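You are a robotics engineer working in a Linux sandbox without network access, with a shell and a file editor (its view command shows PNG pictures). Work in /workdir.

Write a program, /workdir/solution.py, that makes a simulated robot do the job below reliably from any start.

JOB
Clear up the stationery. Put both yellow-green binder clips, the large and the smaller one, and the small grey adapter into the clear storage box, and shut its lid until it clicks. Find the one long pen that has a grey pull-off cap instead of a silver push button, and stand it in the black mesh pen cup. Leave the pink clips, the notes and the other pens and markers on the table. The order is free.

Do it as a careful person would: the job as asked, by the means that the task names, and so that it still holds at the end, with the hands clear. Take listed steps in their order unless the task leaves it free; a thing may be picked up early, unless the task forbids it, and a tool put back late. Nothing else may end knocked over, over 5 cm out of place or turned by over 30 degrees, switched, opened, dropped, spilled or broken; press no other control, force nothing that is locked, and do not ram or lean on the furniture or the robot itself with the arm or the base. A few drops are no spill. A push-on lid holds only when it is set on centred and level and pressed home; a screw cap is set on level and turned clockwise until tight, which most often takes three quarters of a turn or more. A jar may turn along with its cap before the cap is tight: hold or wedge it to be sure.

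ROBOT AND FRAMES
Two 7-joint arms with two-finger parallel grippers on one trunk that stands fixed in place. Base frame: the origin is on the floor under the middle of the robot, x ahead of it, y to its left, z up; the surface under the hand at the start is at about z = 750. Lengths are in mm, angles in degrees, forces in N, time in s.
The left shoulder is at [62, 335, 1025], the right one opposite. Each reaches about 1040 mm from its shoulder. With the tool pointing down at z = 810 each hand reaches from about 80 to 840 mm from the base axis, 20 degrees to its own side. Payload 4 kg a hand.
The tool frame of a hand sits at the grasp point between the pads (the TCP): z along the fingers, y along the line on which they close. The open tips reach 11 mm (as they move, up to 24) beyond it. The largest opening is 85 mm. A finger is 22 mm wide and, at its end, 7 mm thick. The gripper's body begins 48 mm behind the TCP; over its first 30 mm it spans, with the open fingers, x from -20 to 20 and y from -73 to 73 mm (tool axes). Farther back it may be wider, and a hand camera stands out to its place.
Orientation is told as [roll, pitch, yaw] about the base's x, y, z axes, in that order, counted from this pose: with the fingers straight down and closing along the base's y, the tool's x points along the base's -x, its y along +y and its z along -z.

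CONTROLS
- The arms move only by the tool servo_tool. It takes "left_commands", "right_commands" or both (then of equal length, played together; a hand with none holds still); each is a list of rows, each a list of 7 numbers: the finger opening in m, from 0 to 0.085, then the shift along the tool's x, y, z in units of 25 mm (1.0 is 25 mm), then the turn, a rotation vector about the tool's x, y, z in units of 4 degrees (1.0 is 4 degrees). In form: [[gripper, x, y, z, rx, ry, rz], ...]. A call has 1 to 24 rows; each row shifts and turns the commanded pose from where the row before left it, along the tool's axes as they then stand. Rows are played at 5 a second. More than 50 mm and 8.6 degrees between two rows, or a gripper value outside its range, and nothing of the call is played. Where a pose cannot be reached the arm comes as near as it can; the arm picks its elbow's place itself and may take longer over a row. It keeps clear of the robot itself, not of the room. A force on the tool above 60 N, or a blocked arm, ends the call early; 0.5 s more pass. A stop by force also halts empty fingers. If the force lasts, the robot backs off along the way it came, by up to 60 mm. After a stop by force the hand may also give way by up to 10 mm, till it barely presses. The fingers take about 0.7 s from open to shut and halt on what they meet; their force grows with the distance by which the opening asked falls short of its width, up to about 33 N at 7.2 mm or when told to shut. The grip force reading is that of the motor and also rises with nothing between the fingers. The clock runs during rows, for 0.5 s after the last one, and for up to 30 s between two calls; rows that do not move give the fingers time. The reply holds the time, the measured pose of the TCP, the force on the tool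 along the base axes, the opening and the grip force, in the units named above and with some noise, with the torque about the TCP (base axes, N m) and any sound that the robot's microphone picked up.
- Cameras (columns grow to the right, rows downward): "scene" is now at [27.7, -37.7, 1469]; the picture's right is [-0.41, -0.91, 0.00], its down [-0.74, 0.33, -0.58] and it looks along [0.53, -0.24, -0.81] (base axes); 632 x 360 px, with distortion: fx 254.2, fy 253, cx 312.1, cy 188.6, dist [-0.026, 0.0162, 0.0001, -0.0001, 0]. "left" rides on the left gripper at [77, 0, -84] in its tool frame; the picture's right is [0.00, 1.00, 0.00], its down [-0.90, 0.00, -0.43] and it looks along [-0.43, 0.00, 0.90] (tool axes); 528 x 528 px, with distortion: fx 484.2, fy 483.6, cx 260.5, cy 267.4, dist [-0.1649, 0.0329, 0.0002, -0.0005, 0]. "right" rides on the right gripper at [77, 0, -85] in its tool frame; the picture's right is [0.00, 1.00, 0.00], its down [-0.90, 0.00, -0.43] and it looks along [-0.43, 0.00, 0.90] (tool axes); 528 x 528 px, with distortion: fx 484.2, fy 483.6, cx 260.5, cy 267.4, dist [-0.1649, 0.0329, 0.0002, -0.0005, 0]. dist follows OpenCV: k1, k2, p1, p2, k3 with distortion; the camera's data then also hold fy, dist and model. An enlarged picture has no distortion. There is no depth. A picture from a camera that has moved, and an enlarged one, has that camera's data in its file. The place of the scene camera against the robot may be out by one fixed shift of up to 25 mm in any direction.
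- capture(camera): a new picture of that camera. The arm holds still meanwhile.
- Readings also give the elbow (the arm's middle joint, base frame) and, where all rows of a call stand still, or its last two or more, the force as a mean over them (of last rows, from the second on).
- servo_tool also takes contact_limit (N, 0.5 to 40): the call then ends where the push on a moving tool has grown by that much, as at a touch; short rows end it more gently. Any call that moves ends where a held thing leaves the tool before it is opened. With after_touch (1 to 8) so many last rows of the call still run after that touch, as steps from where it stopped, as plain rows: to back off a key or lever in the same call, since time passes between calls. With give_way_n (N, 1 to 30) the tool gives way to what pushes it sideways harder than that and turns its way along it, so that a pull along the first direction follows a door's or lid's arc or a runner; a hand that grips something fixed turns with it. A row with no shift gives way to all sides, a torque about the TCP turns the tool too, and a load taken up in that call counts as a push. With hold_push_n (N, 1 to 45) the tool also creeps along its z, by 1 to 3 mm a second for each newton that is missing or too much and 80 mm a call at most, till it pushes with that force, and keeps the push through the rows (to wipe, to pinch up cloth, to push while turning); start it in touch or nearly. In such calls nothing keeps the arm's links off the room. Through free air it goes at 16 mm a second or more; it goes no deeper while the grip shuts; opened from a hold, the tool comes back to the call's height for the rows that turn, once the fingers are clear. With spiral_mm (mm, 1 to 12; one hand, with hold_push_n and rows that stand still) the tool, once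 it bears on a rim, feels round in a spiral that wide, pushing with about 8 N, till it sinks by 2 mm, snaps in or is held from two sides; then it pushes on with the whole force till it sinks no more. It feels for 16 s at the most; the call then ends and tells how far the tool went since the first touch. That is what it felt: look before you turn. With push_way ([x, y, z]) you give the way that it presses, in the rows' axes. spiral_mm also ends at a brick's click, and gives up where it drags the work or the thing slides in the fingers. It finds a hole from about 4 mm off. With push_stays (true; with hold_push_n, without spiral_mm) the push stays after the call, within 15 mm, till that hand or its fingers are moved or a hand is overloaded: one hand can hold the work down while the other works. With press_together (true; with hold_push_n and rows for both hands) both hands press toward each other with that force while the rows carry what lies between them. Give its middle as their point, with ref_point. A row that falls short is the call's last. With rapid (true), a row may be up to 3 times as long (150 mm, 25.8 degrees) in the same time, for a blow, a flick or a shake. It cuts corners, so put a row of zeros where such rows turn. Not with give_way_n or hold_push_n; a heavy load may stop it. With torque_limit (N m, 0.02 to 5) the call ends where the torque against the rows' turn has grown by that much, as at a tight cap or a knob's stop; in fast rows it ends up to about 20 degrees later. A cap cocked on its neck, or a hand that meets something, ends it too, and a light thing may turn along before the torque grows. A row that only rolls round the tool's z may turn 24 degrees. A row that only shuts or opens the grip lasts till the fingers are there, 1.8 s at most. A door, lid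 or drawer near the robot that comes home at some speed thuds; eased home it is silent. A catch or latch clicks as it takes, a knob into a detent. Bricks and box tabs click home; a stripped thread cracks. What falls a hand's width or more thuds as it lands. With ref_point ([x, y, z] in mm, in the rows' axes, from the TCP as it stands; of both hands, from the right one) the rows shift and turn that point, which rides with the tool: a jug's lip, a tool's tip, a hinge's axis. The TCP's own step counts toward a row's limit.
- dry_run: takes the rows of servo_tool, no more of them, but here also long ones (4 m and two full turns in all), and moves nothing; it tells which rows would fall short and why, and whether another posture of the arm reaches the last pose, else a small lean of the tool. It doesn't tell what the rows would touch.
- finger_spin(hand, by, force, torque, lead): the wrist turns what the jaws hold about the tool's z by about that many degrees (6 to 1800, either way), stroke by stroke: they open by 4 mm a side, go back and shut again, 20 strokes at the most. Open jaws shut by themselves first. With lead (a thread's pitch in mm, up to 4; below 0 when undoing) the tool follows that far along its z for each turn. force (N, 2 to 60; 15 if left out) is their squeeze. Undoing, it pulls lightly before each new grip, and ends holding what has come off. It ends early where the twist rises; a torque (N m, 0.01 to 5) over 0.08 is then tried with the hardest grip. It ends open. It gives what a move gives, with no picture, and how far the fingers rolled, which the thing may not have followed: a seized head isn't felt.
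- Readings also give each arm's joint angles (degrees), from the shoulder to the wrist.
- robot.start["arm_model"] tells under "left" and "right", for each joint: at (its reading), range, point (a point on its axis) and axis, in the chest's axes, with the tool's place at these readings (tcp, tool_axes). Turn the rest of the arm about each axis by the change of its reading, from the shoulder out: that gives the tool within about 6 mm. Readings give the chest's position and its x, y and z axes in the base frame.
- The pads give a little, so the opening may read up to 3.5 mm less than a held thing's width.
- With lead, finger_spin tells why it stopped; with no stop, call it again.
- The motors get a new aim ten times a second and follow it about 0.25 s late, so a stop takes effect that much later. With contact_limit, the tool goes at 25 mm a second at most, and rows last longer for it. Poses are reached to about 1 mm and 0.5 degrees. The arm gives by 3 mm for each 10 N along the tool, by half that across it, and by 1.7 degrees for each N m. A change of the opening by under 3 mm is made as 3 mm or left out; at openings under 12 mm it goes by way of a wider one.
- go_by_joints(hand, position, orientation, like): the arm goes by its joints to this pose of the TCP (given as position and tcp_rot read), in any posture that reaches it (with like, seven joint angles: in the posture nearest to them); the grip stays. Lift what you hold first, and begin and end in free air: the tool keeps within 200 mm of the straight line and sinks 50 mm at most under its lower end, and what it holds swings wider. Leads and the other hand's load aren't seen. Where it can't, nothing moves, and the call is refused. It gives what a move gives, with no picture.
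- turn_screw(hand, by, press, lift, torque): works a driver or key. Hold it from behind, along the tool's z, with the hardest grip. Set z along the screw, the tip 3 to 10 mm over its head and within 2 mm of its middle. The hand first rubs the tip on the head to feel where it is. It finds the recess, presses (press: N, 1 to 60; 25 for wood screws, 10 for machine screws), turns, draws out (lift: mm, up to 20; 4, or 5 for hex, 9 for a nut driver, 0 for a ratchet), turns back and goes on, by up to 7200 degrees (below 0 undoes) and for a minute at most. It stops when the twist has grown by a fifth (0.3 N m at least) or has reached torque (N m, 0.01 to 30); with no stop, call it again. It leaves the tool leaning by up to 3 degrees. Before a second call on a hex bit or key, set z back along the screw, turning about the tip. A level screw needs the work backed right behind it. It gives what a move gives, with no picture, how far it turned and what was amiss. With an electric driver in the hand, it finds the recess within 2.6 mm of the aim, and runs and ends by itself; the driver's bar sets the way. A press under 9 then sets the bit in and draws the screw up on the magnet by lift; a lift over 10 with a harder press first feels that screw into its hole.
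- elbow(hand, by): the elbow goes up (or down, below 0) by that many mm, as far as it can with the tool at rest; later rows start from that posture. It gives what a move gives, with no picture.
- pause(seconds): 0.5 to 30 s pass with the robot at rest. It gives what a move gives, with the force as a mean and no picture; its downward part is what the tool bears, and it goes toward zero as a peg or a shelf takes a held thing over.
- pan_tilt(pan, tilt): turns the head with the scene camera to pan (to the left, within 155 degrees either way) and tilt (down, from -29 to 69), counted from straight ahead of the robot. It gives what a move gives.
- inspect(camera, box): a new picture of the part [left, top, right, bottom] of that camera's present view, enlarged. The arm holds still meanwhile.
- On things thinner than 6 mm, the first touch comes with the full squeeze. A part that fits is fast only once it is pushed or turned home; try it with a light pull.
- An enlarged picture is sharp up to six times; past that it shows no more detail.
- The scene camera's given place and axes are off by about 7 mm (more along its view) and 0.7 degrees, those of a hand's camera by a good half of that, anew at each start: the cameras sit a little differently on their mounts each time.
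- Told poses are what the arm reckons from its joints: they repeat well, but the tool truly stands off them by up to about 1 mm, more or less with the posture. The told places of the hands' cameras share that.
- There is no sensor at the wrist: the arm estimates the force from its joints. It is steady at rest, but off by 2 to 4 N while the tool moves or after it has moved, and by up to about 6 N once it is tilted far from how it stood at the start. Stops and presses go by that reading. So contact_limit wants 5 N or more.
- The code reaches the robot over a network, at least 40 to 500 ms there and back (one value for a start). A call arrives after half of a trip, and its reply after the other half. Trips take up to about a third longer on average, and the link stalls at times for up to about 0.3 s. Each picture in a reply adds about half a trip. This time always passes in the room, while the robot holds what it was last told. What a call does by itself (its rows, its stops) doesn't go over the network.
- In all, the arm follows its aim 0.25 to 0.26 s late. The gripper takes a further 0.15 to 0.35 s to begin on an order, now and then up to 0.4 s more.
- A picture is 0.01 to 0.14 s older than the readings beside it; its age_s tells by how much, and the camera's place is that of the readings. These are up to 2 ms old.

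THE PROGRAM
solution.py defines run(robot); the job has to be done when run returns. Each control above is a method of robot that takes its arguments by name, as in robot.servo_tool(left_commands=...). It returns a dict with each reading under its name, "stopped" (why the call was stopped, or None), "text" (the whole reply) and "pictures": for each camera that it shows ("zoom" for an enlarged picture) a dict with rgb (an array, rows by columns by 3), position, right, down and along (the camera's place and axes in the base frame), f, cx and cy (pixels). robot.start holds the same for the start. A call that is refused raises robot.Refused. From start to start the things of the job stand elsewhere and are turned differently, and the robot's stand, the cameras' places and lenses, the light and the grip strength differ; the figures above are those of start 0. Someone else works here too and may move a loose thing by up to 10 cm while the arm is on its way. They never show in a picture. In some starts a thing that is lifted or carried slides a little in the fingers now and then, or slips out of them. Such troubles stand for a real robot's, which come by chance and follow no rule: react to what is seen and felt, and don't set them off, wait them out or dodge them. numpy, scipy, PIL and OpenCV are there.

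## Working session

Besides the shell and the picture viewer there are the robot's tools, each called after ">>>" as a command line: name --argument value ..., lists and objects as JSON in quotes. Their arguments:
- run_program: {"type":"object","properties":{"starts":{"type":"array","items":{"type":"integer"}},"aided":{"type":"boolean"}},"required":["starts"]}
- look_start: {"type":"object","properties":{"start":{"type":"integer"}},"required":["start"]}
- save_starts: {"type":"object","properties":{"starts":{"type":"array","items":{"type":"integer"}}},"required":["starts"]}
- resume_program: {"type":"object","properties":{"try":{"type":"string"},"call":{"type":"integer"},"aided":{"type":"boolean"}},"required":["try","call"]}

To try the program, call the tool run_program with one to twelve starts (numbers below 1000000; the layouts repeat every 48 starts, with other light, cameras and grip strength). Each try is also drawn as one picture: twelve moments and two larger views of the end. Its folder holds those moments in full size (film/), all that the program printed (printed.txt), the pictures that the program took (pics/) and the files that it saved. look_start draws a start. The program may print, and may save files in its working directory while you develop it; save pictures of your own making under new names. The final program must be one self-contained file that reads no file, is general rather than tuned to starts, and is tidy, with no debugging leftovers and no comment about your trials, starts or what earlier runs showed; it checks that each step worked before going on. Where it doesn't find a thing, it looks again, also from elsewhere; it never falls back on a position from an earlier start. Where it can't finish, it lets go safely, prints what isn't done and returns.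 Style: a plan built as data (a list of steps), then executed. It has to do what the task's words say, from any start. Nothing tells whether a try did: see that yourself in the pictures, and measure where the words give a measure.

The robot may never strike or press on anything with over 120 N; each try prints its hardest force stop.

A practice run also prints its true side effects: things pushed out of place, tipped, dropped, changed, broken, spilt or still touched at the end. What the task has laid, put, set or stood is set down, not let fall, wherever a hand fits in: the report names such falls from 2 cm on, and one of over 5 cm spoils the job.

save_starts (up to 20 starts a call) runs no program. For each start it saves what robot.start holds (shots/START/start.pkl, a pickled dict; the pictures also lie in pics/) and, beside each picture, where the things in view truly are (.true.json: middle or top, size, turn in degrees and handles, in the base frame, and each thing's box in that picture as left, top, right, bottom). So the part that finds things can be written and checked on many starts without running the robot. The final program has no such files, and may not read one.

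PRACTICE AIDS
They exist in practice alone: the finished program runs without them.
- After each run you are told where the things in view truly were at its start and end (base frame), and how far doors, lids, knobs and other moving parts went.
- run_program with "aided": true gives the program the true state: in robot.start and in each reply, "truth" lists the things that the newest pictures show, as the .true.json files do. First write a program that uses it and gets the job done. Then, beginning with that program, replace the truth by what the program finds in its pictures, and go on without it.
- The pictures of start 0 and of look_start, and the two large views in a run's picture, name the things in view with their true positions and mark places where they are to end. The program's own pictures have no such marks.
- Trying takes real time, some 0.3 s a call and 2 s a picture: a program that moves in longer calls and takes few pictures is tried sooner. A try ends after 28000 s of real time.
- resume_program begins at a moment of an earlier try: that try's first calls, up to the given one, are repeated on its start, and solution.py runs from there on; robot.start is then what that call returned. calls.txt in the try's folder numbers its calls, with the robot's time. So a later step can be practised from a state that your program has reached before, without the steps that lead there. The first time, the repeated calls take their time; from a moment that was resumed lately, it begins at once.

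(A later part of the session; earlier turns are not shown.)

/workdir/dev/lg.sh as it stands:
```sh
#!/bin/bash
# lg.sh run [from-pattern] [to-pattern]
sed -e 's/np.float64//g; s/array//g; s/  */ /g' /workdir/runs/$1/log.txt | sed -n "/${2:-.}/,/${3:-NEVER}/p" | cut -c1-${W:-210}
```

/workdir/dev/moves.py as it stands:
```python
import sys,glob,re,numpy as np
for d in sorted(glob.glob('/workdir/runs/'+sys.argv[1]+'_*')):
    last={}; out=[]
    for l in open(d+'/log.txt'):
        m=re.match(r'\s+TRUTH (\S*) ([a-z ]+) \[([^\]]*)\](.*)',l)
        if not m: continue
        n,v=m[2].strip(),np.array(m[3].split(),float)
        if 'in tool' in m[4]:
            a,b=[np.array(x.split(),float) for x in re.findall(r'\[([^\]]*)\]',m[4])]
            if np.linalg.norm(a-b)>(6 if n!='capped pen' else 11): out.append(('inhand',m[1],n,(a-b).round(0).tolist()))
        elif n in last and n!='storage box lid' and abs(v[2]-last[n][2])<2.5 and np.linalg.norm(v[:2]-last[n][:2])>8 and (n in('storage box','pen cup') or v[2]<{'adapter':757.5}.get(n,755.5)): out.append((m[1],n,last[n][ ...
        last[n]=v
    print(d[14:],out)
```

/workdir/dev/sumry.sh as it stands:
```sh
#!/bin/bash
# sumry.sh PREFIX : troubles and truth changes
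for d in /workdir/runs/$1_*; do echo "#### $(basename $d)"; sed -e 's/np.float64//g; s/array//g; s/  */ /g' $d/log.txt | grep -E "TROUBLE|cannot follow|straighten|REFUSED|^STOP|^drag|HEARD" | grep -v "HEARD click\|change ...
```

>>> run_program --starts '[55,68,69,70,71,72,74,75,76,77]' --aided true

```text
start 55: the program ran to its end; ended at 270 s after 149 calls; force stops 0; side effects: none; picture: runs/014_start55/film.png
truly, at the start (base frame, mm): large binder clip middle [504.0, -162.0, 754.0], turned 97.0 degrees; storage box middle [775.0, -154.0, 798.0], turned 152.0 degrees; medium binder clip middle [447.0, -300.0, 753.0], turned 112.0 degrees; adapter middle [495.0, -397.0, 756.0], turned 78.0 degrees; storage box lid middle [646.0, -87.0, 827.0], turned to 182.3 degrees (shut 0.0, open 182.0); capped pen middle [520.0, -285.0, 755.0], turned 0.0 degrees; pen cup middle [485.0, 367.0, 799.0], turned -119.0 degrees; medium green clip jaw middle [447.0, -299.0, 756.0], turned to -0.0 degrees (shut 0.0, open 36.0); upper medium green clip handle middle [438.0, -279.0, 754.0], turned to -0.0 degrees (shut 0.0, open 163.0); lower medium green clip handle middle [438.0, -279.0, 751.0], turned to -0.0 degrees (shut 0.0, open 163.0); black pen button middle [672.0, 28.0, 756.0], slid to -0.0 (shut 0.0, open 7.0); pen cap middle [521.0, -229.0, 755.0], turned 0.0 degrees; memo note middle [707.0, 43.0, 750.0], its own corners [[688.0, -7.0, 750.0], [757.0, 24.0, 750.0], [727.0, 93.0, 750.0], [657.0, 63.0, 750.0]], 100% lying open; upper large green clip handle middle [500.0, -132.0, 754.0], turned to -0.0 degrees (shut 0.0, open 162.0); lower large green clip handle middle [500.0, -132.0, 752.0], turned to -0.0 degrees (shut 0.0, open 162.0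); large green clip jaw middle [504.0, -160.0, 758.0], turned to -0.0 degrees (shut 0.0, open 36.0)
truly, at the end (base frame, mm): large binder clip middle [805.0, -108.0, 757.0], turned 26.0 degrees; storage box middle [777.0, -155.0, 798.0], turned 152.0 degrees; adapter middle [737.0, -165.0, 759.0], turned 152.0 degrees; storage box lid middle [779.0, -156.0, 855.0], turned to -0.0 degrees (shut 0.0, open 182.0); capped pen middle [487.0, 368.0, 819.0], turned -106.0 degrees; pen cup middle [485.0, 367.0, 799.0], turned -119.0 degrees; pen cap middle [486.0, 367.0, 875.0], turned -106.0 degrees; phone middle [690.0, -482.0, 754.0], turned 84.0 degrees
truly, parts that move: storage box lid turns from 0 (shut) to 182 (open) degrees: 182.3 at the start, -0 to 182.3 on the way, -0 at the end; medium green clip jaw turns from 0 (shut) to 36 (open) degrees: -0 at the start, -0 to -0 on the way, -0 at the end; upper medium green clip handle turns from 0 (shut) to 163 (open) degrees: -0 at the start, -0 to -0 on the way, -0 at the end; lower medium green clip handle turns from 0 (shut) to 163 (open) degrees: -0 at the start, -0 to -0 on the way, 0 at the end; black pen button slides from 0 (shut) to 7 (open) mm: -0 at the start, -0 to -0 on the way, -0 at the end; upper large green clip handle turns from 0 (shut) to 162 (open) degrees: -0 at the start, -0 to -0 on the way, -0 at the end; lower large green clip handle turns from 0 (shut) to 162 (open) degrees: -0 at the start, -0 to -0 on the way, -0 at the end; large green clip jaw turns from 0 (shut) to 36 (open) degrees: -0 at the start, -0 to -0 on the way, -0 at the end
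Done.

start 68: the program ran to its end; ended at 299 s after 150 calls; force stops 0; side effects: none; picture: runs/014_start68/film.png
truly, at the start (base frame, mm): large binder clip middle [506.0, 311.0, 754.0], turned -178.0 degrees; storage box middle [795.0, -146.0, 798.0], turned -27.0 degrees; medium binder clip middle [464.0, -64.0, 753.0], turned 19.0 degrees; adapter middle [454.0, -256.0, 756.0], turned 78.0 degrees; storage box lid middle [924.0, -212.0, 827.0], turned to 182.3 degrees (shut 0.0, open 182.0); capped pen middle [420.0, -185.0, 755.0], turned 0.0 degrees; pen cup middle [323.0, 130.0, 799.0], turned 108.0 degrees; pen cap middle [421.0, -129.0, 755.0], turned 0.0 degrees; medium green clip jaw middle [465.0, -64.0, 756.0], turned to -0.0 degrees (shut 0.0, open 36.0)
truly, at the end (base frame, mm): storage box middle [796.0, -143.0, 798.0], turned -27.0 degrees; adapter middle [809.0, -84.0, 759.0], turned 136.0 degrees; storage box lid middle [794.0, -142.0, 855.0], turned to -0.0 degrees (shut 0.0, open 182.0); capped pen middle [324.0, 123.0, 819.0], turned -164.0 degrees; pen cup middle [323.0, 130.0, 799.0], turned 108.0 degrees; phone middle [590.0, -382.0, 754.0], turned 84.0 degrees; black pen refill middle [610.0, 331.0, 753.0], slid to -0.0 (shut 0.0, open 7.0)
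truly, parts that move: storage box lid turns from 0 (shut) to 182 (open) degrees: 182.3 at the start, -0 to 182.3 on the way, -0 at the end; medium green clip jaw turns from 0 (shut) to 36 (open) degrees: -0 at the start, -0 to -0 on the way, -0 at the end; upper large green clip handle turns from 0 (shut) to 162 (open) degrees: -0 at the start, -0 to -0 on the way, -0 at the end; large green clip jaw turns from 0 (shut) to 36 (open) degrees: -0 at the start, -0 to -0 on the way, -0 at the end; lower large green clip handle turns from 0 (shut) to 162 (open) degrees: -0 at the start, -0 to -0 on the way, -0 at the end; black pen refill slides from 0 (shut) to 7 (open) mm: -0 at the start, -0 to -0 on the way, -0 at the end; small pink clip jaw turns from 0 (shut) to 36 (open) degrees: -0 at the start, -0 to -0 on the way, -0 at the end; upper small pink clip handle turns from 0 (shut) to 165 (open) degrees: -0 at the start, -0 to -0 on the way, -0 at the end
Done.

start 69: the program ran to its end; ended at 274 s after 146 calls; force stops 0; side effects: none; picture: runs/014_start69/film.png
truly, at the start (base frame, mm): large binder clip middle [585.0, 334.0, 754.0], turned 52.0 degrees; storage box middle [726.0, -182.0, 798.0], turned -54.0 degrees; medium binder clip middle [657.0, 58.0, 753.0], turned 98.0 degrees; adapter middle [459.0, -221.0, 756.0], turned 16.0 degrees; storage box lid middle [811.0, -300.0, 827.0], turned to 182.3 degrees (shut 0.0, open 182.0); capped pen middle [520.0, -185.0, 755.0], turned 0.0 degrees; pen cup middle [624.0, 487.0, 799.0], turned -115.0 degrees; pen cap middle [521.0, -129.0, 755.0], turned 0.0 degrees; large green clip jaw middle [585.0, 335.0, 758.0], turned to -0.0 degrees (shut 0.0, open 36.0); upper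 medium green clip handle middle [653.0, 81.0, 754.0], turned to -0.0 degrees (shut 0.0, open 163.0); black pen button middle [672.0, 128.0, 756.0], slid to -0.0 (shut 0.0, open 7.0); lower medium green clip handle middle [653.0, 81.0, 751.0], turned to -0.0 degrees (shut 0.0, open 163.0); medium green clip jaw middle [657.0, 59.0, 756.0], turned to -0.0 degrees (shut 0.0, open 36.0); upper large green clip handle middle [603.0, 358.0, 754.0], turned to -0.0 degrees (shut 0.0, open 162.0); lower large green clip handle middle [603.0, 358.0, 752.0], turned to -0.0 degrees (shut 0.0, open 162.0); memo note middle [696.0, 245.0, 750.0], its own corners [[728.0, 202.0, 750.0], [740.0, 277.0, 750.0], [664.0, 289.0, 750.0], [653.0, 214.0, 750.0]], 100% lying open
truly, at the end (base frame, mm): storage box middle [726.0, -179.0, 798.0], turned -54.0 degrees; adapter middle [726.0, -222.0, 759.0], turned -54.0 degrees; storage box lid middle [725.0, -178.0, 855.0], turned to -0.0 degrees (shut 0.0, open 182.0); capped pen middle [623.0, 487.0, 819.0], turned 5.0 degrees; pen cup middle [624.0, 487.0, 799.0], turned -115.0 degrees; pen cap middle [624.0, 487.0, 875.0], turned 5.0 degrees
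truly, parts that move: storage box lid turns from 0 (shut) to 182 (open) degrees: 182.3 at the start, -0 to 182.3 on the way, -0 at the end; large green clip jaw turns from 0 (shut) to 36 (open) degrees: -0 at the start, -0 to -0 on the way, -0 at the end; upper medium green clip handle turns from 0 (shut) to 163 (open) degrees: -0 at the start, -0 to -0 on the way, -0 at the end; black pen button slides from 0 (shut) to 7 (open) mm: -0 at the start, -0 to -0 on the way, -0 at the end; lower medium green clip handle turns from 0 (shut) to 163 (open) degrees: -0 at the start, -0 to -0 on the way, -0 at the end; medium green clip jaw turns from 0 (shut) to 36 (open) degrees: -0 at the start, -0 to -0 on the way, -0 at the end; upper large green clip handle turns from 0 (shut) to 162 (open) degrees: -0 at the start, -0 to -0 on the way, -0 at the end; lower large green clip handle turns from 0 (shut) to 162 (open) degrees: -0 at the start, -0 to -0 on the way, -0 at the end
Done.

start 70: the program ran to its end; ended at 393 s after 207 calls; force stops 0; side effects: none; picture: runs/014_start70/film.png
truly, at the start (base frame, mm): large binder clip middle [732.0, 21.0, 754.0], turned -138.0 degrees; storage box middle [829.0, -188.0, 798.0], turned 4.0 degrees; medium binder clip middle [365.0, 76.0, 753.0], turned 37.0 degrees; adapter middle [358.0, -74.0, 756.0], turned 136.0 degrees; storage box lid middle [974.0, -178.0, 827.0], turned to 182.3 degrees (shut 0.0, open 182.0); capped pen middle [470.0, -235.0, 755.0], turned 0.0 degrees; pen cup middle [551.0, 299.0, 799.0], turned 2.0 degrees; pen cap middle [471.0, -179.0, 755.0], turned 0.0 degrees; medium green clip jaw middle [365.0, 77.0, 756.0], turned to -0.0 degrees (shut 0.0, open 36.0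); upper medium green clip handle middle [383.0, 90.0, 754.0], turned to -0.0 degrees (shut 0.0, open 163.0); lower medium green clip handle middle [383.0, 90.0, 751.0], turned to -0.0 degrees (shut 0.0, open 163.0)
truly, at the end (base frame, mm): storage box middle [832.0, -189.0, 798.0], turned 5.0 degrees; storage box lid middle [830.0, -189.0, 855.0], turned to -0.0 degrees (shut 0.0, open 182.0); capped pen middle [554.0, 299.0, 819.0], turned -26.0 degrees; pen cup middle [551.0, 299.0, 799.0], turned 2.0 degrees; pen cap middle [555.0, 298.0, 875.0], turned -26.0 degrees; phone middle [640.0, -432.0, 754.0], turned 84.0 degrees
truly, parts that move: storage box lid turns from 0 (shut) to 182 (open) degrees: 182.3 at the start, -0 to 182.3 on the way, -0 at the end; medium green clip jaw turns from 0 (shut) to 36 (open) degrees: -0 at the start, -0 to -0 on the way, -0 at the end; upper medium green clip handle turns from 0 (shut) to 163 (open) degrees: -0 at the start, -0 to -0 on the way, -0 at the end; lower medium green clip handle turns from 0 (shut) to 163 (open) degrees: -0 at the start, -0 to -0 on the way, -0 at the end; upper large green clip handle turns from 0 (shut) to 162 (open) degrees: -0 at the start, -0 to -0 on the way, -0 at the end; lower large green clip handle turns from 0 (shut) to 162 (open) degrees: -0 at the start, -0 to -0 on the way, -0 at the end; large green clip jaw turns from 0 (shut) to 36 (open) degrees: -0 at the start, -0 to -0 on the way, -0 at the end; black pen button slides from 0 (shut) to 7 (open) mm: -0 at the start, -0 to -0 on the way, -0 at the end
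press the lid shut: no click at 1 N, with the lid -10 mm above its seat
Done.

start 71: the program ran to its end; ended at 259 s after 148 calls; force stops 0; side effects: none; picture: runs/014_start71/film.png
truly, at the start (base frame, mm): large binder clip middle [434.0, -66.0, 754.0], turned 5.0 degrees; storage box middle [650.0, -87.0, 798.0], turned -38.0 degrees; medium binder clip middle [416.0, 36.0, 753.0], turned 161.0 degrees; adapter middle [362.0, 97.0, 756.0], turned 58.0 degrees; storage box lid middle [765.0, -175.0, 827.0], turned to 182.3 degrees (shut 0.0, open 182.0); capped pen middle [420.0, -185.0, 755.0], turned 0.0 degrees; pen cup middle [378.0, 395.0, 799.0], turned -152.0 degrees; medium green clip jaw middle [415.0, 36.0, 756.0], turned to -0.0 degrees (shut 0.0, open 36.0); upper medium green clip handle middle [394.0, 43.0, 754.0], turned to -0.0 degrees (shut 0.0, open 163.0); lower medium green clip handle middle [394.0, 43.0, 751.0], turned to -0.0 degrees (shut 0.0, open 163.0); black pen button middle [572.0, 128.0, 756.0], slid to -0.0 (shut 0.0, open 7.0); pen cap middle [421.0, -129.0, 755.0], turned 0.0 degrees; large green clip jaw middle [436.0, -66.0, 758.0], turned to -0.0 degrees (shut 0.0, open 36.0); upper large green clip handle middle [464.0, -63.0, 754.0], turned to -0.0 degrees (shut 0.0, open 162.0); memo note middle [607.0, 143.0, 750.0], its own corners [[588.0, 93.0, 750.0], [658.0, 124.0, 750.0], [627.0, 193.0, 750.0], [557.0, 163.0, 750.0]], 100% lying open; lower large green clip handle middle [464.0, -63.0, 752.0], turned to -0.0 degrees (shut 0.0, open 162.0)
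truly, at the end (base frame, mm): storage box middle [651.0, -84.0, 798.0], turned -37.0 degrees; storage box lid middle [649.0, -83.0, 855.0], turned to -0.0 degrees (shut 0.0, open 182.0); capped pen middle [379.0, 394.0, 819.0], turned 8.0 degrees; pen cup middle [378.0, 395.0, 799.0], turned -152.0 degrees; pen cap middle [380.0, 394.0, 875.0], turned 8.0 degrees; phone middle [590.0, -382.0, 754.0], turned 84.0 degrees; black pen refill middle [610.0, 331.0, 753.0], slid to -0.0 (shut 0.0, open 7.0)
truly, parts that move: storage box lid turns from 0 (shut) to 182 (open) degrees: 182.3 at the start, -0 to 182.3 on the way, -0 at the end; medium green clip jaw turns from 0 (shut) to 36 (open) degrees: -0 at the start, -0 to -0 on the way, -0 at the end; upper medium green clip handle turns from 0 (shut) to 163 (open) degrees: -0 at the start, -0 to -0 on the way, -0 at the end; lower medium green clip handle turns from 0 (shut) to 163 (open) degrees: -0 at the start, -0 to -0 on the way, -0 at the end; black pen button slides from 0 (shut) to 7 (open) mm: -0 at the start, -0 to -0 on the way, -0 at the end; large green clip jaw turns from 0 (shut) to 36 (open) degrees: -0 at the start, -0 to -0 on the way, -0 at the end; upper large green clip handle turns from 0 (shut) to 162 (open) degrees: -0 at the start, -0 to -0 on the way, -0 at the end; lower large green clip handle turns from 0 (shut) to 162 (open) degrees: -0 at the start, -0 to -0 on the way, -0 at the end
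Done.

start 72: the program ran to its end; ended at 292 s after 164 calls; force stops 0; side effects: none; picture: runs/014_start72/film.png
truly, at the start (base frame, mm): large binder clip middle [456.0, 32.0, 754.0], turned 124.0 degrees; storage box middle [680.0, -293.0, 798.0], turned 114.0 degrees; medium binder clip middle [374.0, 79.0, 753.0], turned -16.0 degrees; adapter middle [476.0, -137.0, 756.0], turned 110.0 degrees; storage box lid middle [621.0, -161.0, 827.0], turned to 182.3 degrees (shut 0.0, open 182.0); capped pen middle [470.0, -285.0, 755.0], turned 0.0 degrees; pen cup middle [425.0, 200.0, 799.0], turned -87.0 degrees; medium green clip jaw middle [375.0, 78.0, 756.0], turned to -0.0 degrees (shut 0.0, open 36.0); upper medium green clip handle middle [397.0, 72.0, 754.0], turned to -0.0 degrees (shut 0.0, open 163.0); lower medium green clip handle middle [396.0, 72.0, 751.0], turned to -0.0 degrees (shut 0.0, open 163.0); upper large green clip handle middle [439.0, 57.0, 754.0], turned to -0.0 degrees (shut 0.0, open 162.0); large green clip jaw middle [455.0, 33.0, 758.0], turned to -0.0 degrees (shut 0.0, open 36.0); lower large green clip handle middle [439.0, 56.0, 752.0], turned to -0.0 degrees (shut 0.0, open 162.0)
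truly, at the end (base frame, mm): storage box middle [681.0, -295.0, 798.0], turned 114.0 degrees; adapter middle [695.0, -252.0, 759.0], turned 106.0 degrees; storage box lid middle [682.0, -297.0, 855.0], turned to -0.0 degrees (shut 0.0, open 182.0); capped pen middle [424.0, 199.0, 819.0], turned 93.0 degrees; pen cup middle [425.0, 200.0, 799.0], turned -87.0 degrees; pen cap middle [424.0, 201.0, 875.0], turned 93.0 degrees; phone middle [640.0, -482.0, 754.0], turned 84.0 degrees
truly, parts that move: storage box lid turns from 0 (shut) to 182 (open) degrees: 182.3 at the start, -0 to 182.3 on the way, -0 at the end; medium green clip jaw turns from 0 (shut) to 36 (open) degrees: -0 at the start, -0 to -0 on the way, -0 at the end; upper medium green clip handle turns from 0 (shut) to 163 (open) degrees: -0 at the start, -0 to -0 on the way, -0 at the end; lower medium green clip handle turns from 0 (shut) to 163 (open) degrees: -0 at the start, -0 to -0 on the way, -0 at the end; upper large green clip handle turns from 0 (shut) to 162 (open) degrees: -0 at the start, -0 to -0 on the way, -0 at the end; large green clip jaw turns from 0 (shut) to 36 (open) degrees: -0 at the start, -0 to -0 on the way, -0 at the end; lower large green clip handle turns from 0 (shut) to 162 (open) degrees: -0 at the start, -0 to -0 on the way, -0 at the end; black pen button slides from 0 (shut) to 7 (open) mm: -0 at the start, -0 to -0 on the way, -0 at the end
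stand the capped pen in the cup: the thing slipped out of the fingers
Done.

start 74: the program ran to its end; ended at 315 s after 170 calls; force stops 0; side effects: none; picture: runs/014_start74/film.png
truly, at the start (base frame, mm): large binder clip middle [467.0, 19.0, 754.0], turned -144.0 degrees; storage box middle [639.0, -228.0, 798.0], turned 150.0 degrees; medium binder clip middle [324.0, -250.0, 753.0], turned -67.0 degrees; adapter middle [492.0, -372.0, 756.0], turned -70.0 degrees; storage box lid middle [513.0, -155.0, 827.0], turned to 182.3 degrees (shut 0.0, open 182.0); capped pen middle [470.0, -235.0, 755.0], turned 0.0 degrees; pen cup middle [370.0, 198.0, 799.0], turned -157.0 degrees; upper medium green clip handle middle [333.0, -271.0, 754.0], turned to -0.0 degrees (shut 0.0, open 163.0); medium green clip jaw middle [325.0, -251.0, 756.0], turned to -0.0 degrees (shut 0.0, open 36.0); pen cap middle [471.0, -179.0, 755.0], turned 0.0 degrees; phone middle [640.0, -432.0, 754.0], turned 84.0 degrees; large green clip jaw middle [465.0, 18.0, 758.0], turned to -0.0 degrees (shut 0.0, open 36.0); upper large green clip handle middle [442.0, 1.0, 754.0], turned to -0.0 degrees (shut 0.0, open 162.0); lower large green clip handle middle [442.0, 1.0, 752.0], turned to -0.0 degrees (shut 0.0, open 162.0)
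truly, at the end (base frame, mm): large binder clip middle [639.0, -228.0, 757.0], turned 178.0 degrees; storage box middle [641.0, -229.0, 798.0], turned 149.0 degrees; medium binder clip middle [614.0, -242.0, 759.0], turned -44.0 degrees; adapter middle [689.0, -221.0, 759.0], turned -30.0 degrees; storage box lid middle [643.0, -230.0, 855.0], turned to -0.0 degrees (shut 0.0, open 182.0); capped pen middle [372.0, 194.0, 819.0], turned -154.0 degrees; pen cup middle [370.0, 198.0, 799.0], turned -157.0 degrees; pen cap middle [371.0, 193.0, 875.0], turned -154.0 degrees; phone middle [640.0, -432.0, 754.0], turned 84.0 degrees
truly, parts that move: storage box lid turns from 0 (shut) to 182 (open) degrees: 182.3 at the start, -0 to 182.3 on the way, -0 at the end; upper medium green clip handle turns from 0 (shut) to 163 (open) degrees: -0 at the start, -0 to -0 on the way, -0 at the end; medium green clip jaw turns from 0 (shut) to 36 (open) degrees: -0 at the start, -0 to -0 on the way, -0 at the end; large green clip jaw turns from 0 (shut) to 36 (open) degrees: -0 at the start, -0 to -0 on the way, -0 at the end; upper large green clip handle turns from 0 (shut) to 162 (open) degrees: -0 at the start, -0 to -0 on the way, -0 at the end; lower large green clip handle turns from 0 (shut) to 162 (open) degrees: -0 at the start, -0 to -0 on the way, -0 at the end; black pen button slides from 0 (shut) to 7 (open) mm: -0 at the start, -0 to -0 on the way, -0 at the end; lower medium green clip handle turns from 0 (shut) to 163 (open) degrees: -0 at the start, -0 to -0 on the way, -0 at the end
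Done.

start 75: the program ran to its end; ended at 286 s after 151 calls; force stops 0; side effects: none; picture: runs/014_start75/film.png
truly, at the start (base frame, mm): large binder clip middle [420.0, 56.0, 754.0], turned 107.0 degrees; storage box middle [718.0, -226.0, 798.0], turned 13.0 degrees; medium binder clip middle [442.0, -17.0, 753.0], turned 167.0 degrees; adapter middle [236.0, 45.0, 756.0], turned -132.0 degrees; storage box lid middle [859.0, -192.0, 827.0], turned to 182.3 degrees (shut 0.0, open 182.0); capped pen middle [370.0, -235.0, 755.0], turned 0.0 degrees; pen cup middle [472.0, 263.0, 799.0], turned 126.0 degrees; large green clip jaw middle [420.0, 57.0, 758.0], turned to -0.0 degrees (shut 0.0, open 36.0); upper large green clip handle middle [411.0, 85.0, 754.0], turned to -0.0 degrees (shut 0.0, open 162.0); lower large green clip handle middle [411.0, 85.0, 752.0], turned to -0.0 degrees (shut 0.0, open 162.0); black pen button middle [522.0, 78.0, 756.0], slid to -0.0 (shut 0.0, open 7.0); medium green clip jaw middle [441.0, -17.0, 756.0], turned to -0.0 degrees (shut 0.0, open 36.0); upper medium green clip handle middle [419.0, -12.0, 754.0], turned to -0.0 degrees (shut 0.0, open 163.0); memo note middle [557.0, 93.0, 750.0], its own corners [[538.0, 43.0, 750.0], [608.0, 74.0, 750.0], [577.0, 143.0, 750.0], [507.0, 113.0, 750.0]], 100% lying open; lower medium green clip handle middle [419.0, -12.0, 751.0], turned to -0.0 degrees (shut 0.0, open 163.0); gel pen middle [588.0, 108.0, 755.0], turned 113.0 degrees
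truly, at the end (base frame, mm): large binder clip middle [723.0, -259.0, 757.0], turned 42.0 degrees; storage box middle [717.0, -231.0, 798.0], turned 12.0 degrees; medium binder clip middle [693.0, -208.0, 756.0], turned 177.0 degrees; adapter middle [732.0, -200.0, 759.0], turned 178.0 degrees; storage box lid middle [715.0, -232.0, 855.0], turned to -0.0 degrees (shut 0.0, open 182.0); capped pen middle [473.0, 261.0, 819.0], turned -123.0 degrees; pen cup middle [472.0, 263.0, 799.0], turned 126.0 degrees; pen cap middle [472.0, 260.0, 875.0], turned -123.0 degrees; phone middle [540.0, -432.0, 754.0], turned 84.0 degrees
truly, parts that move: storage box lid turns from 0 (shut) to 182 (open) degrees: 182.3 at the start, -0 to 182.3 on the way, -0 at the end; large green clip jaw turns from 0 (shut) to 36 (open) degrees: -0 at the start, -0 to -0 on the way, -0 at the end; upper large green clip handle turns from 0 (shut) to 162 (open) degrees: -0 at the start, -0 to -0 on the way, -0 at the end; lower large green clip handle turns from 0 (shut) to 162 (open) degrees: -0 at the start, -0 to -0 on the way, -0 at the end; black pen button slides from 0 (shut) to 7 (open) mm: -0 at the start, -0 to -0 on the way, -0 at the end; medium green clip jaw turns from 0 (shut) to 36 (open) degrees: -0 at the start, -0 to -0 on the way, -0 at the end; upper medium green clip handle turns from 0 (shut) to 163 (open) degrees: -0 at the start, -0 to -0 on the way, -0 at the end; lower medium green clip handle turns from 0 (shut) to 163 (open) degrees: -0 at the start, -0 to -0 on the way, -0 at the end
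Done.

start 76: the program ran to its end; ended at 586 s after 494 calls; force stops 0; side effects: none; picture: runs/014_start76/film.png
truly, at the start (base frame, mm): large binder clip middle [464.0, -55.0, 754.0], turned 28.0 degrees; storage box middle [637.0, -58.0, 798.0], turned 75.0 degrees; medium binder clip middle [363.0, -132.0, 753.0], turned 60.0 degrees; adapter middle [364.0, 100.0, 756.0], turned 87.0 degrees; storage box lid middle [675.0, 82.0, 827.0], turned to 182.3 degrees (shut 0.0, open 182.0); capped pen middle [470.0, -185.0, 755.0], turned 0.0 degrees; pen cup middle [409.0, 343.0, 799.0], turned -32.0 degrees; medium green clip jaw middle [364.0, -131.0, 756.0], turned to -0.0 degrees (shut 0.0, open 36.0); pen cap middle [471.0, -129.0, 755.0], turned 0.0 degrees; upper medium green clip handle middle [375.0, -112.0, 754.0], turned to -0.0 degrees (shut 0.0, open 163.0); lower medium green clip handle middle [375.0, -112.0, 751.0], turned to -0.0 degrees (shut 0.0, open 163.0); large green clip jaw middle [465.0, -55.0, 758.0], turned to -0.0 degrees (shut 0.0, open 36.0); upper large green clip handle middle [491.0, -41.0, 754.0], turned to -0.0 degrees (shut 0.0, open 162.0); lower large green clip handle middle [491.0, -41.0, 752.0], turned to -0.0 degrees (shut 0.0, open 162.0)
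truly, at the end (base frame, mm): storage box middle [637.0, -60.0, 798.0], turned 75.0 degrees; adapter middle [596.0, -90.0, 759.0], turned 75.0 degrees; storage box lid middle [637.0, -62.0, 855.0], turned to -0.0 degrees (shut 0.0, open 182.0); capped pen middle [410.0, 342.0, 830.0], turned 150.0 degrees; pen cup middle [409.0, 343.0, 799.0], turned -32.0 degrees; phone middle [640.0, -382.0, 754.0], turned 84.0 degrees
truly, parts that move: storage box lid turns from 0 (shut) to 182 (open) degrees: 182.3 at the start, -0 to 182.3 on the way, -0 at the end; medium green clip jaw turns from 0 (shut) to 36 (open) degrees: -0 at the start, -0 to -0 on the way, -0 at the end; upper medium green clip handle turns from 0 (shut) to 163 (open) degrees: -0 at the start, -0 to -0 on the way, -0 at the end; lower medium green clip handle turns from 0 (shut) to 163 (open) degrees: -0 at the start, -0 to -0 on the way, -0 at the end; large green clip jaw turns from 0 (shut) to 36 (open) degrees: -0 at the start, -0 to -0 on the way, -0 at the end; upper large green clip handle turns from 0 (shut) to 162 (open) degrees: -0 at the start, -0 to -0 on the way, -0 at the end; lower large green clip handle turns from 0 (shut) to 162 (open) degrees: -0 at the start, -0 to -0 on the way, -0 at the end; black pen button slides from 0 (shut) to 7 (open) mm: -0 at the start, -0 to -0 on the way, -0 at the end
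stand the capped pen in the cup: the pen lies on the table, not in the cup
stand the capped pen in the cup: no capped pen is to be seen on the table
stand the capped pen in the cup: no capped pen is to be seen on the table
stand the capped pen in the cup: no capped pen is to be seen on the table
stand the capped pen in the cup: no capped pen is to be seen on the table
stand the capped pen in the cup: no capped pen is to be seen on the table
Not done: stand the capped pen in the cup

start 77: the program ran to its end; ended at 319 s after 168 calls; force stops 0; side effects: none; picture: runs/014_start77/film.png
truly, at the start (base frame, mm): large binder clip middle [586.0, -74.0, 754.0], turned -173.0 degrees; storage box middle [594.0, -245.0, 798.0], turned 26.0 degrees; medium binder clip middle [307.0, -5.0, 753.0], turned -166.0 degrees; adapter middle [289.0, -182.0, 756.0], turned -145.0 degrees; storage box lid middle [724.0, -181.0, 827.0], turned to 182.3 degrees (shut 0.0, open 182.0); capped pen middle [420.0, -235.0, 755.0], turned 0.0 degrees; pen cup middle [329.0, 113.0, 799.0], turned 46.0 degrees; medium green clip jaw middle [306.0, -5.0, 756.0], turned to -0.0 degrees (shut 0.0, open 36.0); upper medium green clip handle middle [284.0, -11.0, 754.0], turned to -0.0 degrees (shut 0.0, open 163.0); lower medium green clip handle middle [284.0, -11.0, 751.0], turned to -0.0 degrees (shut 0.0, open 163.0); black pen button middle [572.0, 78.0, 756.0], slid to -0.0 (shut 0.0, open 7.0); upper large green clip handle middle [556.0, -78.0, 754.0], turned to -0.0 degrees (shut 0.0, open 162.0); lower large green clip handle middle [556.0, -78.0, 752.0], turned to -0.0 degrees (shut 0.0, open 162.0); pen cap middle [421.0, -179.0, 755.0], turned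 0.0 degrees; memo note middle [607.0, 93.0, 750.0], its own corners [[588.0, 43.0, 750.0], [658.0, 74.0, 750.0], [627.0, 143.0, 750.0], [557.0, 113.0, 750.0]], 100% lying open; large green clip jaw middle [584.0, -74.0, 758.0], turned to -0.0 degrees (shut 0.0, open 36.0)
truly, at the end (base frame, mm): storage box middle [594.0, -246.0, 798.0], turned 26.0 degrees; adapter middle [620.0, -201.0, 759.0], turned -158.0 degrees; storage box lid middle [592.0, -247.0, 855.0], turned to -0.0 degrees (shut 0.0, open 182.0); capped pen middle [328.0, 113.0, 819.0], turned -167.0 degrees; pen cup middle [329.0, 113.0, 799.0], turned 46.0 degrees; phone middle [590.0, -432.0, 754.0], turned 84.0 degrees
truly, parts that move: storage box lid turns from 0 (shut) to 182 (open) degrees: 182.3 at the start, -0 to 182.3 on the way, -0 at the end; medium green clip jaw turns from 0 (shut) to 36 (open) degrees: -0 at the start, -0 to -0 on the way, -0 at the end; upper medium green clip handle turns from 0 (shut) to 163 (open) degrees: -0 at the start, -0 to -0 on the way, -0 at the end; lower medium green clip handle turns from 0 (shut) to 163 (open) degrees: -0 at the start, -0 to -0 on the way, -0 at the end; black pen button slides from 0 (shut) to 7 (open) mm: -0 at the start, -0 to -0 on the way, -0 at the end; upper large green clip handle turns from 0 (shut) to 162 (open) degrees: -0 at the start, -0 to -0 on the way, -0 at the end; lower large green clip handle turns from 0 (shut) to 162 (open) degrees: -0 at the start, -0 to -0 on the way, -0 at the end; large green clip jaw turns from 0 (shut) to 36 (open) degrees: -0 at the start, -0 to -0 on the way, -0 at the end
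Done.
```

```bash
cd /workdir; N=6 W=140 dev/sumry.sh 014 | grep -v "^####" | grep -v straighten | head -20; grep -c "straighten" runs/014*/log.txt | tr '\n' ' ' | sed 's/runs.014_start//g; s/.log.txt//g'; echo; python dev/moves.py 014 | grep -v '\[\]$'; W=200 dev/lg.sh 014_start76 "STEP stand" | grep -v "^camera" | head -22; W=200 dev/lg.sh 014_start70 "STEP swing" "STEP stand" | grep -v "^camera\|TRUTH.*\(clip\|adapter\)\|^box Box\|^lid swing"
```

```text
cannot follow right [([ 427.5, -337.2, 1130.1]), ([ 427.92, -371. , 1125.08]), ([ 428.33, -404.8 , 1120.07]), ([ 428.75, -438.6 , 1115.05]),
TROUBLE press the lid shut no click at 1 N, with the lid -10 mm above its seat
STOP left stopped in row 2 (left hand): the held thing left the tool; the commanded pose is now the [-0.4 0.55 0.2 ] [-1.0, -1.5, 0.7] 0.0
TROUBLE stand the capped pen in the cup the thing slipped out of the fingers
TROUBLE stand the capped pen in the cup the pen lies on the table, not in the cup
TROUBLE stand the capped pen in the cup no capped pen is to be seen on the table
TROUBLE stand the capped pen in the cup no capped pen is to be seen on the table
TROUBLE stand the capped pen in the cup no capped pen is to be seen on the table
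TROUBLE stand the capped pen in the cup no capped pen is to be seen on the table
55:0 68:1 69:0 70:2 71:0 72:1 74:0 75:0 76:1 77:2 
014_start69 [('inhand', '', 'adapter', [-7.0, -0.0, 1.0])]
014_start72 [('inhand', '', 'medium binder clip', [1.0, -0.0, 6.0]), ('', 'capped pen', [470.0, -285.0, 755.0, 0.0], [453.0, -202.0, 755.0, -180.0])]
== STEP stand the capped pen in the cup 215.9
see capped pen [(([ 469.5, -178.5]), 90, 11, 1.0)]
 TRUTH storage box lid [637. -62. 855. -0. 0.]
see capped pen [(([ 469.1, -180.2]), 90, 11, 0.99)]
approach right [ 469.1 -233.39 777.43] [90. 37.5 90. ] cost 38.63 open 26.0 t 220.4
see capped pen [(([ 470.9, -180. ]), 90, 11, 0.97)]
corrected [1.8 0.2] 0.0
lowered None [0.1 0.79 0.17] [-0.6, -0.9, -0.4] w 26.0
grip 9.9 of 10 43.4 [-0.5, -0.7, -0.6]
 TRUTH capped pen [435. 239. 966. -26. 89.] in tool [24.74 -1.16 46.07] model [28.54 -0. 50.18]
cup [0.23 0.82 0.78 0. 0.79 0.84] [408.94 341.14]
approach right [405.21 320.04 878.19] [-100. 52.5 80. ] cost 1.8 open 10.9 t 249.1
 TRUTH capped pen [410. 342. 851. 148. 179.] in tool [23.46 0.14 46.7 ] model [28.54 -0. 50.18]
lowered None [-0.01 0.06 -0.49] [-2.1, 1.4, 0.7] w 9.9
 TRUTH capped pen [410. 342. 830. 150. 180.]
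see capped pen [(([437.28, 371.39]), 224, 11, 0.67)]
TROUBLE stand the capped pen in the cup the pen lies on the table, not in the cup
see capped pen [(([437.28, 371.39]), 224, 11, 0.67)]
see capped pen []
see capped pen [(([438.99, 372.67]), 224, 11, 0.94)]
see capped pen []
see capped pen []
== STEP swing the lid over 192.3
approach left [947.36 -11.22 788.02] [-85. 62. -40.] cost 38.73 open 0.0 t 5.0
straighten right [-64.4, 22.6, -52.5, 77.6, 17.5, 88.1, 63.7]
 now [-29.9, 15.4, -0.1, 78.4, -0.1, 86.2, 79.8]
swung None [0.1, 0.2, -1.9]
 TRUTH storage box [ 829. -191. 798. 24. 0.]
 TRUTH storage box lid [ 908. -156. 916. 91.2 0. ]
box merit 2.34 share 0.78 [ 830.57 -194.48] 23.85 92.0 2.36 next 1.45
lid angle 92 share 0.63
== STEP press the lid shut 230.8
approach right [ 780.83 -215.95 903.76] [30.23 15. 30.23] cost 16.24 open 0.0 t 200.7
straighten left [4.9, 18.9, 50.1, 79.3, -14.2, 88.4, 93.8]
 now [-29.4, 15.6, 0.6, 78.0, -0.2, 86.6, 79.9]
press [0.1, -0.2, 0.6] -6.08 False
press [0.8, 0.6, 0.1] -10.48 False
box merit 2.55 share 0.75 [ 825.75 -190.26] 24.5 92.0 -1.69 next 1.28
lid angle 93 share 0.96
TROUBLE press the lid shut no click at 1 N, with the lid -10 mm above its seat
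approach right [777.02 -93.78 853.56] [24.5 22.5 24.5] cost 11.03 open 36.0 t 255.8
lowered None [-0.52 -0.22 -0.46] [0.7, -0.9, 0.3] w 36.0
wall grip 2.7 [1.7, -0.9, -0.1]
 TRUTH storage box [ 831. -189. 798. 5. 0.]
 TRUTH storage box lid [ 918. -182. 916. 91.6 0. ]
box merit 2.49 share 0.76 [ 827.59 -187.55] 5.25 182.0 -0.87 next 1.29
lid angle 93 share 0.92
approach left [944.68 -67.88 962.05] [-140. 82. -50.] cost 35.4 open 0.0 t 239.8
swung None [-2.8, 0.7, -0.9]
 TRUTH storage box lid [ 830. -189. 859. 2.8 0. ]
box merit 2.24 share 1.00 [ 831.24 -192.08] 4.7 92.0 15.1 next 1.3
lid angle 35 share 0.05
approach right [ 776.69 -194.66 903.76] [30.4 15. 30.4] cost 16.23 open 0.0 t 289.2
HEARD click 336.0
press [-1.2, 0.4, 5.3] -0.4 True
== STEP stand the capped pen in the cup 338.5
```

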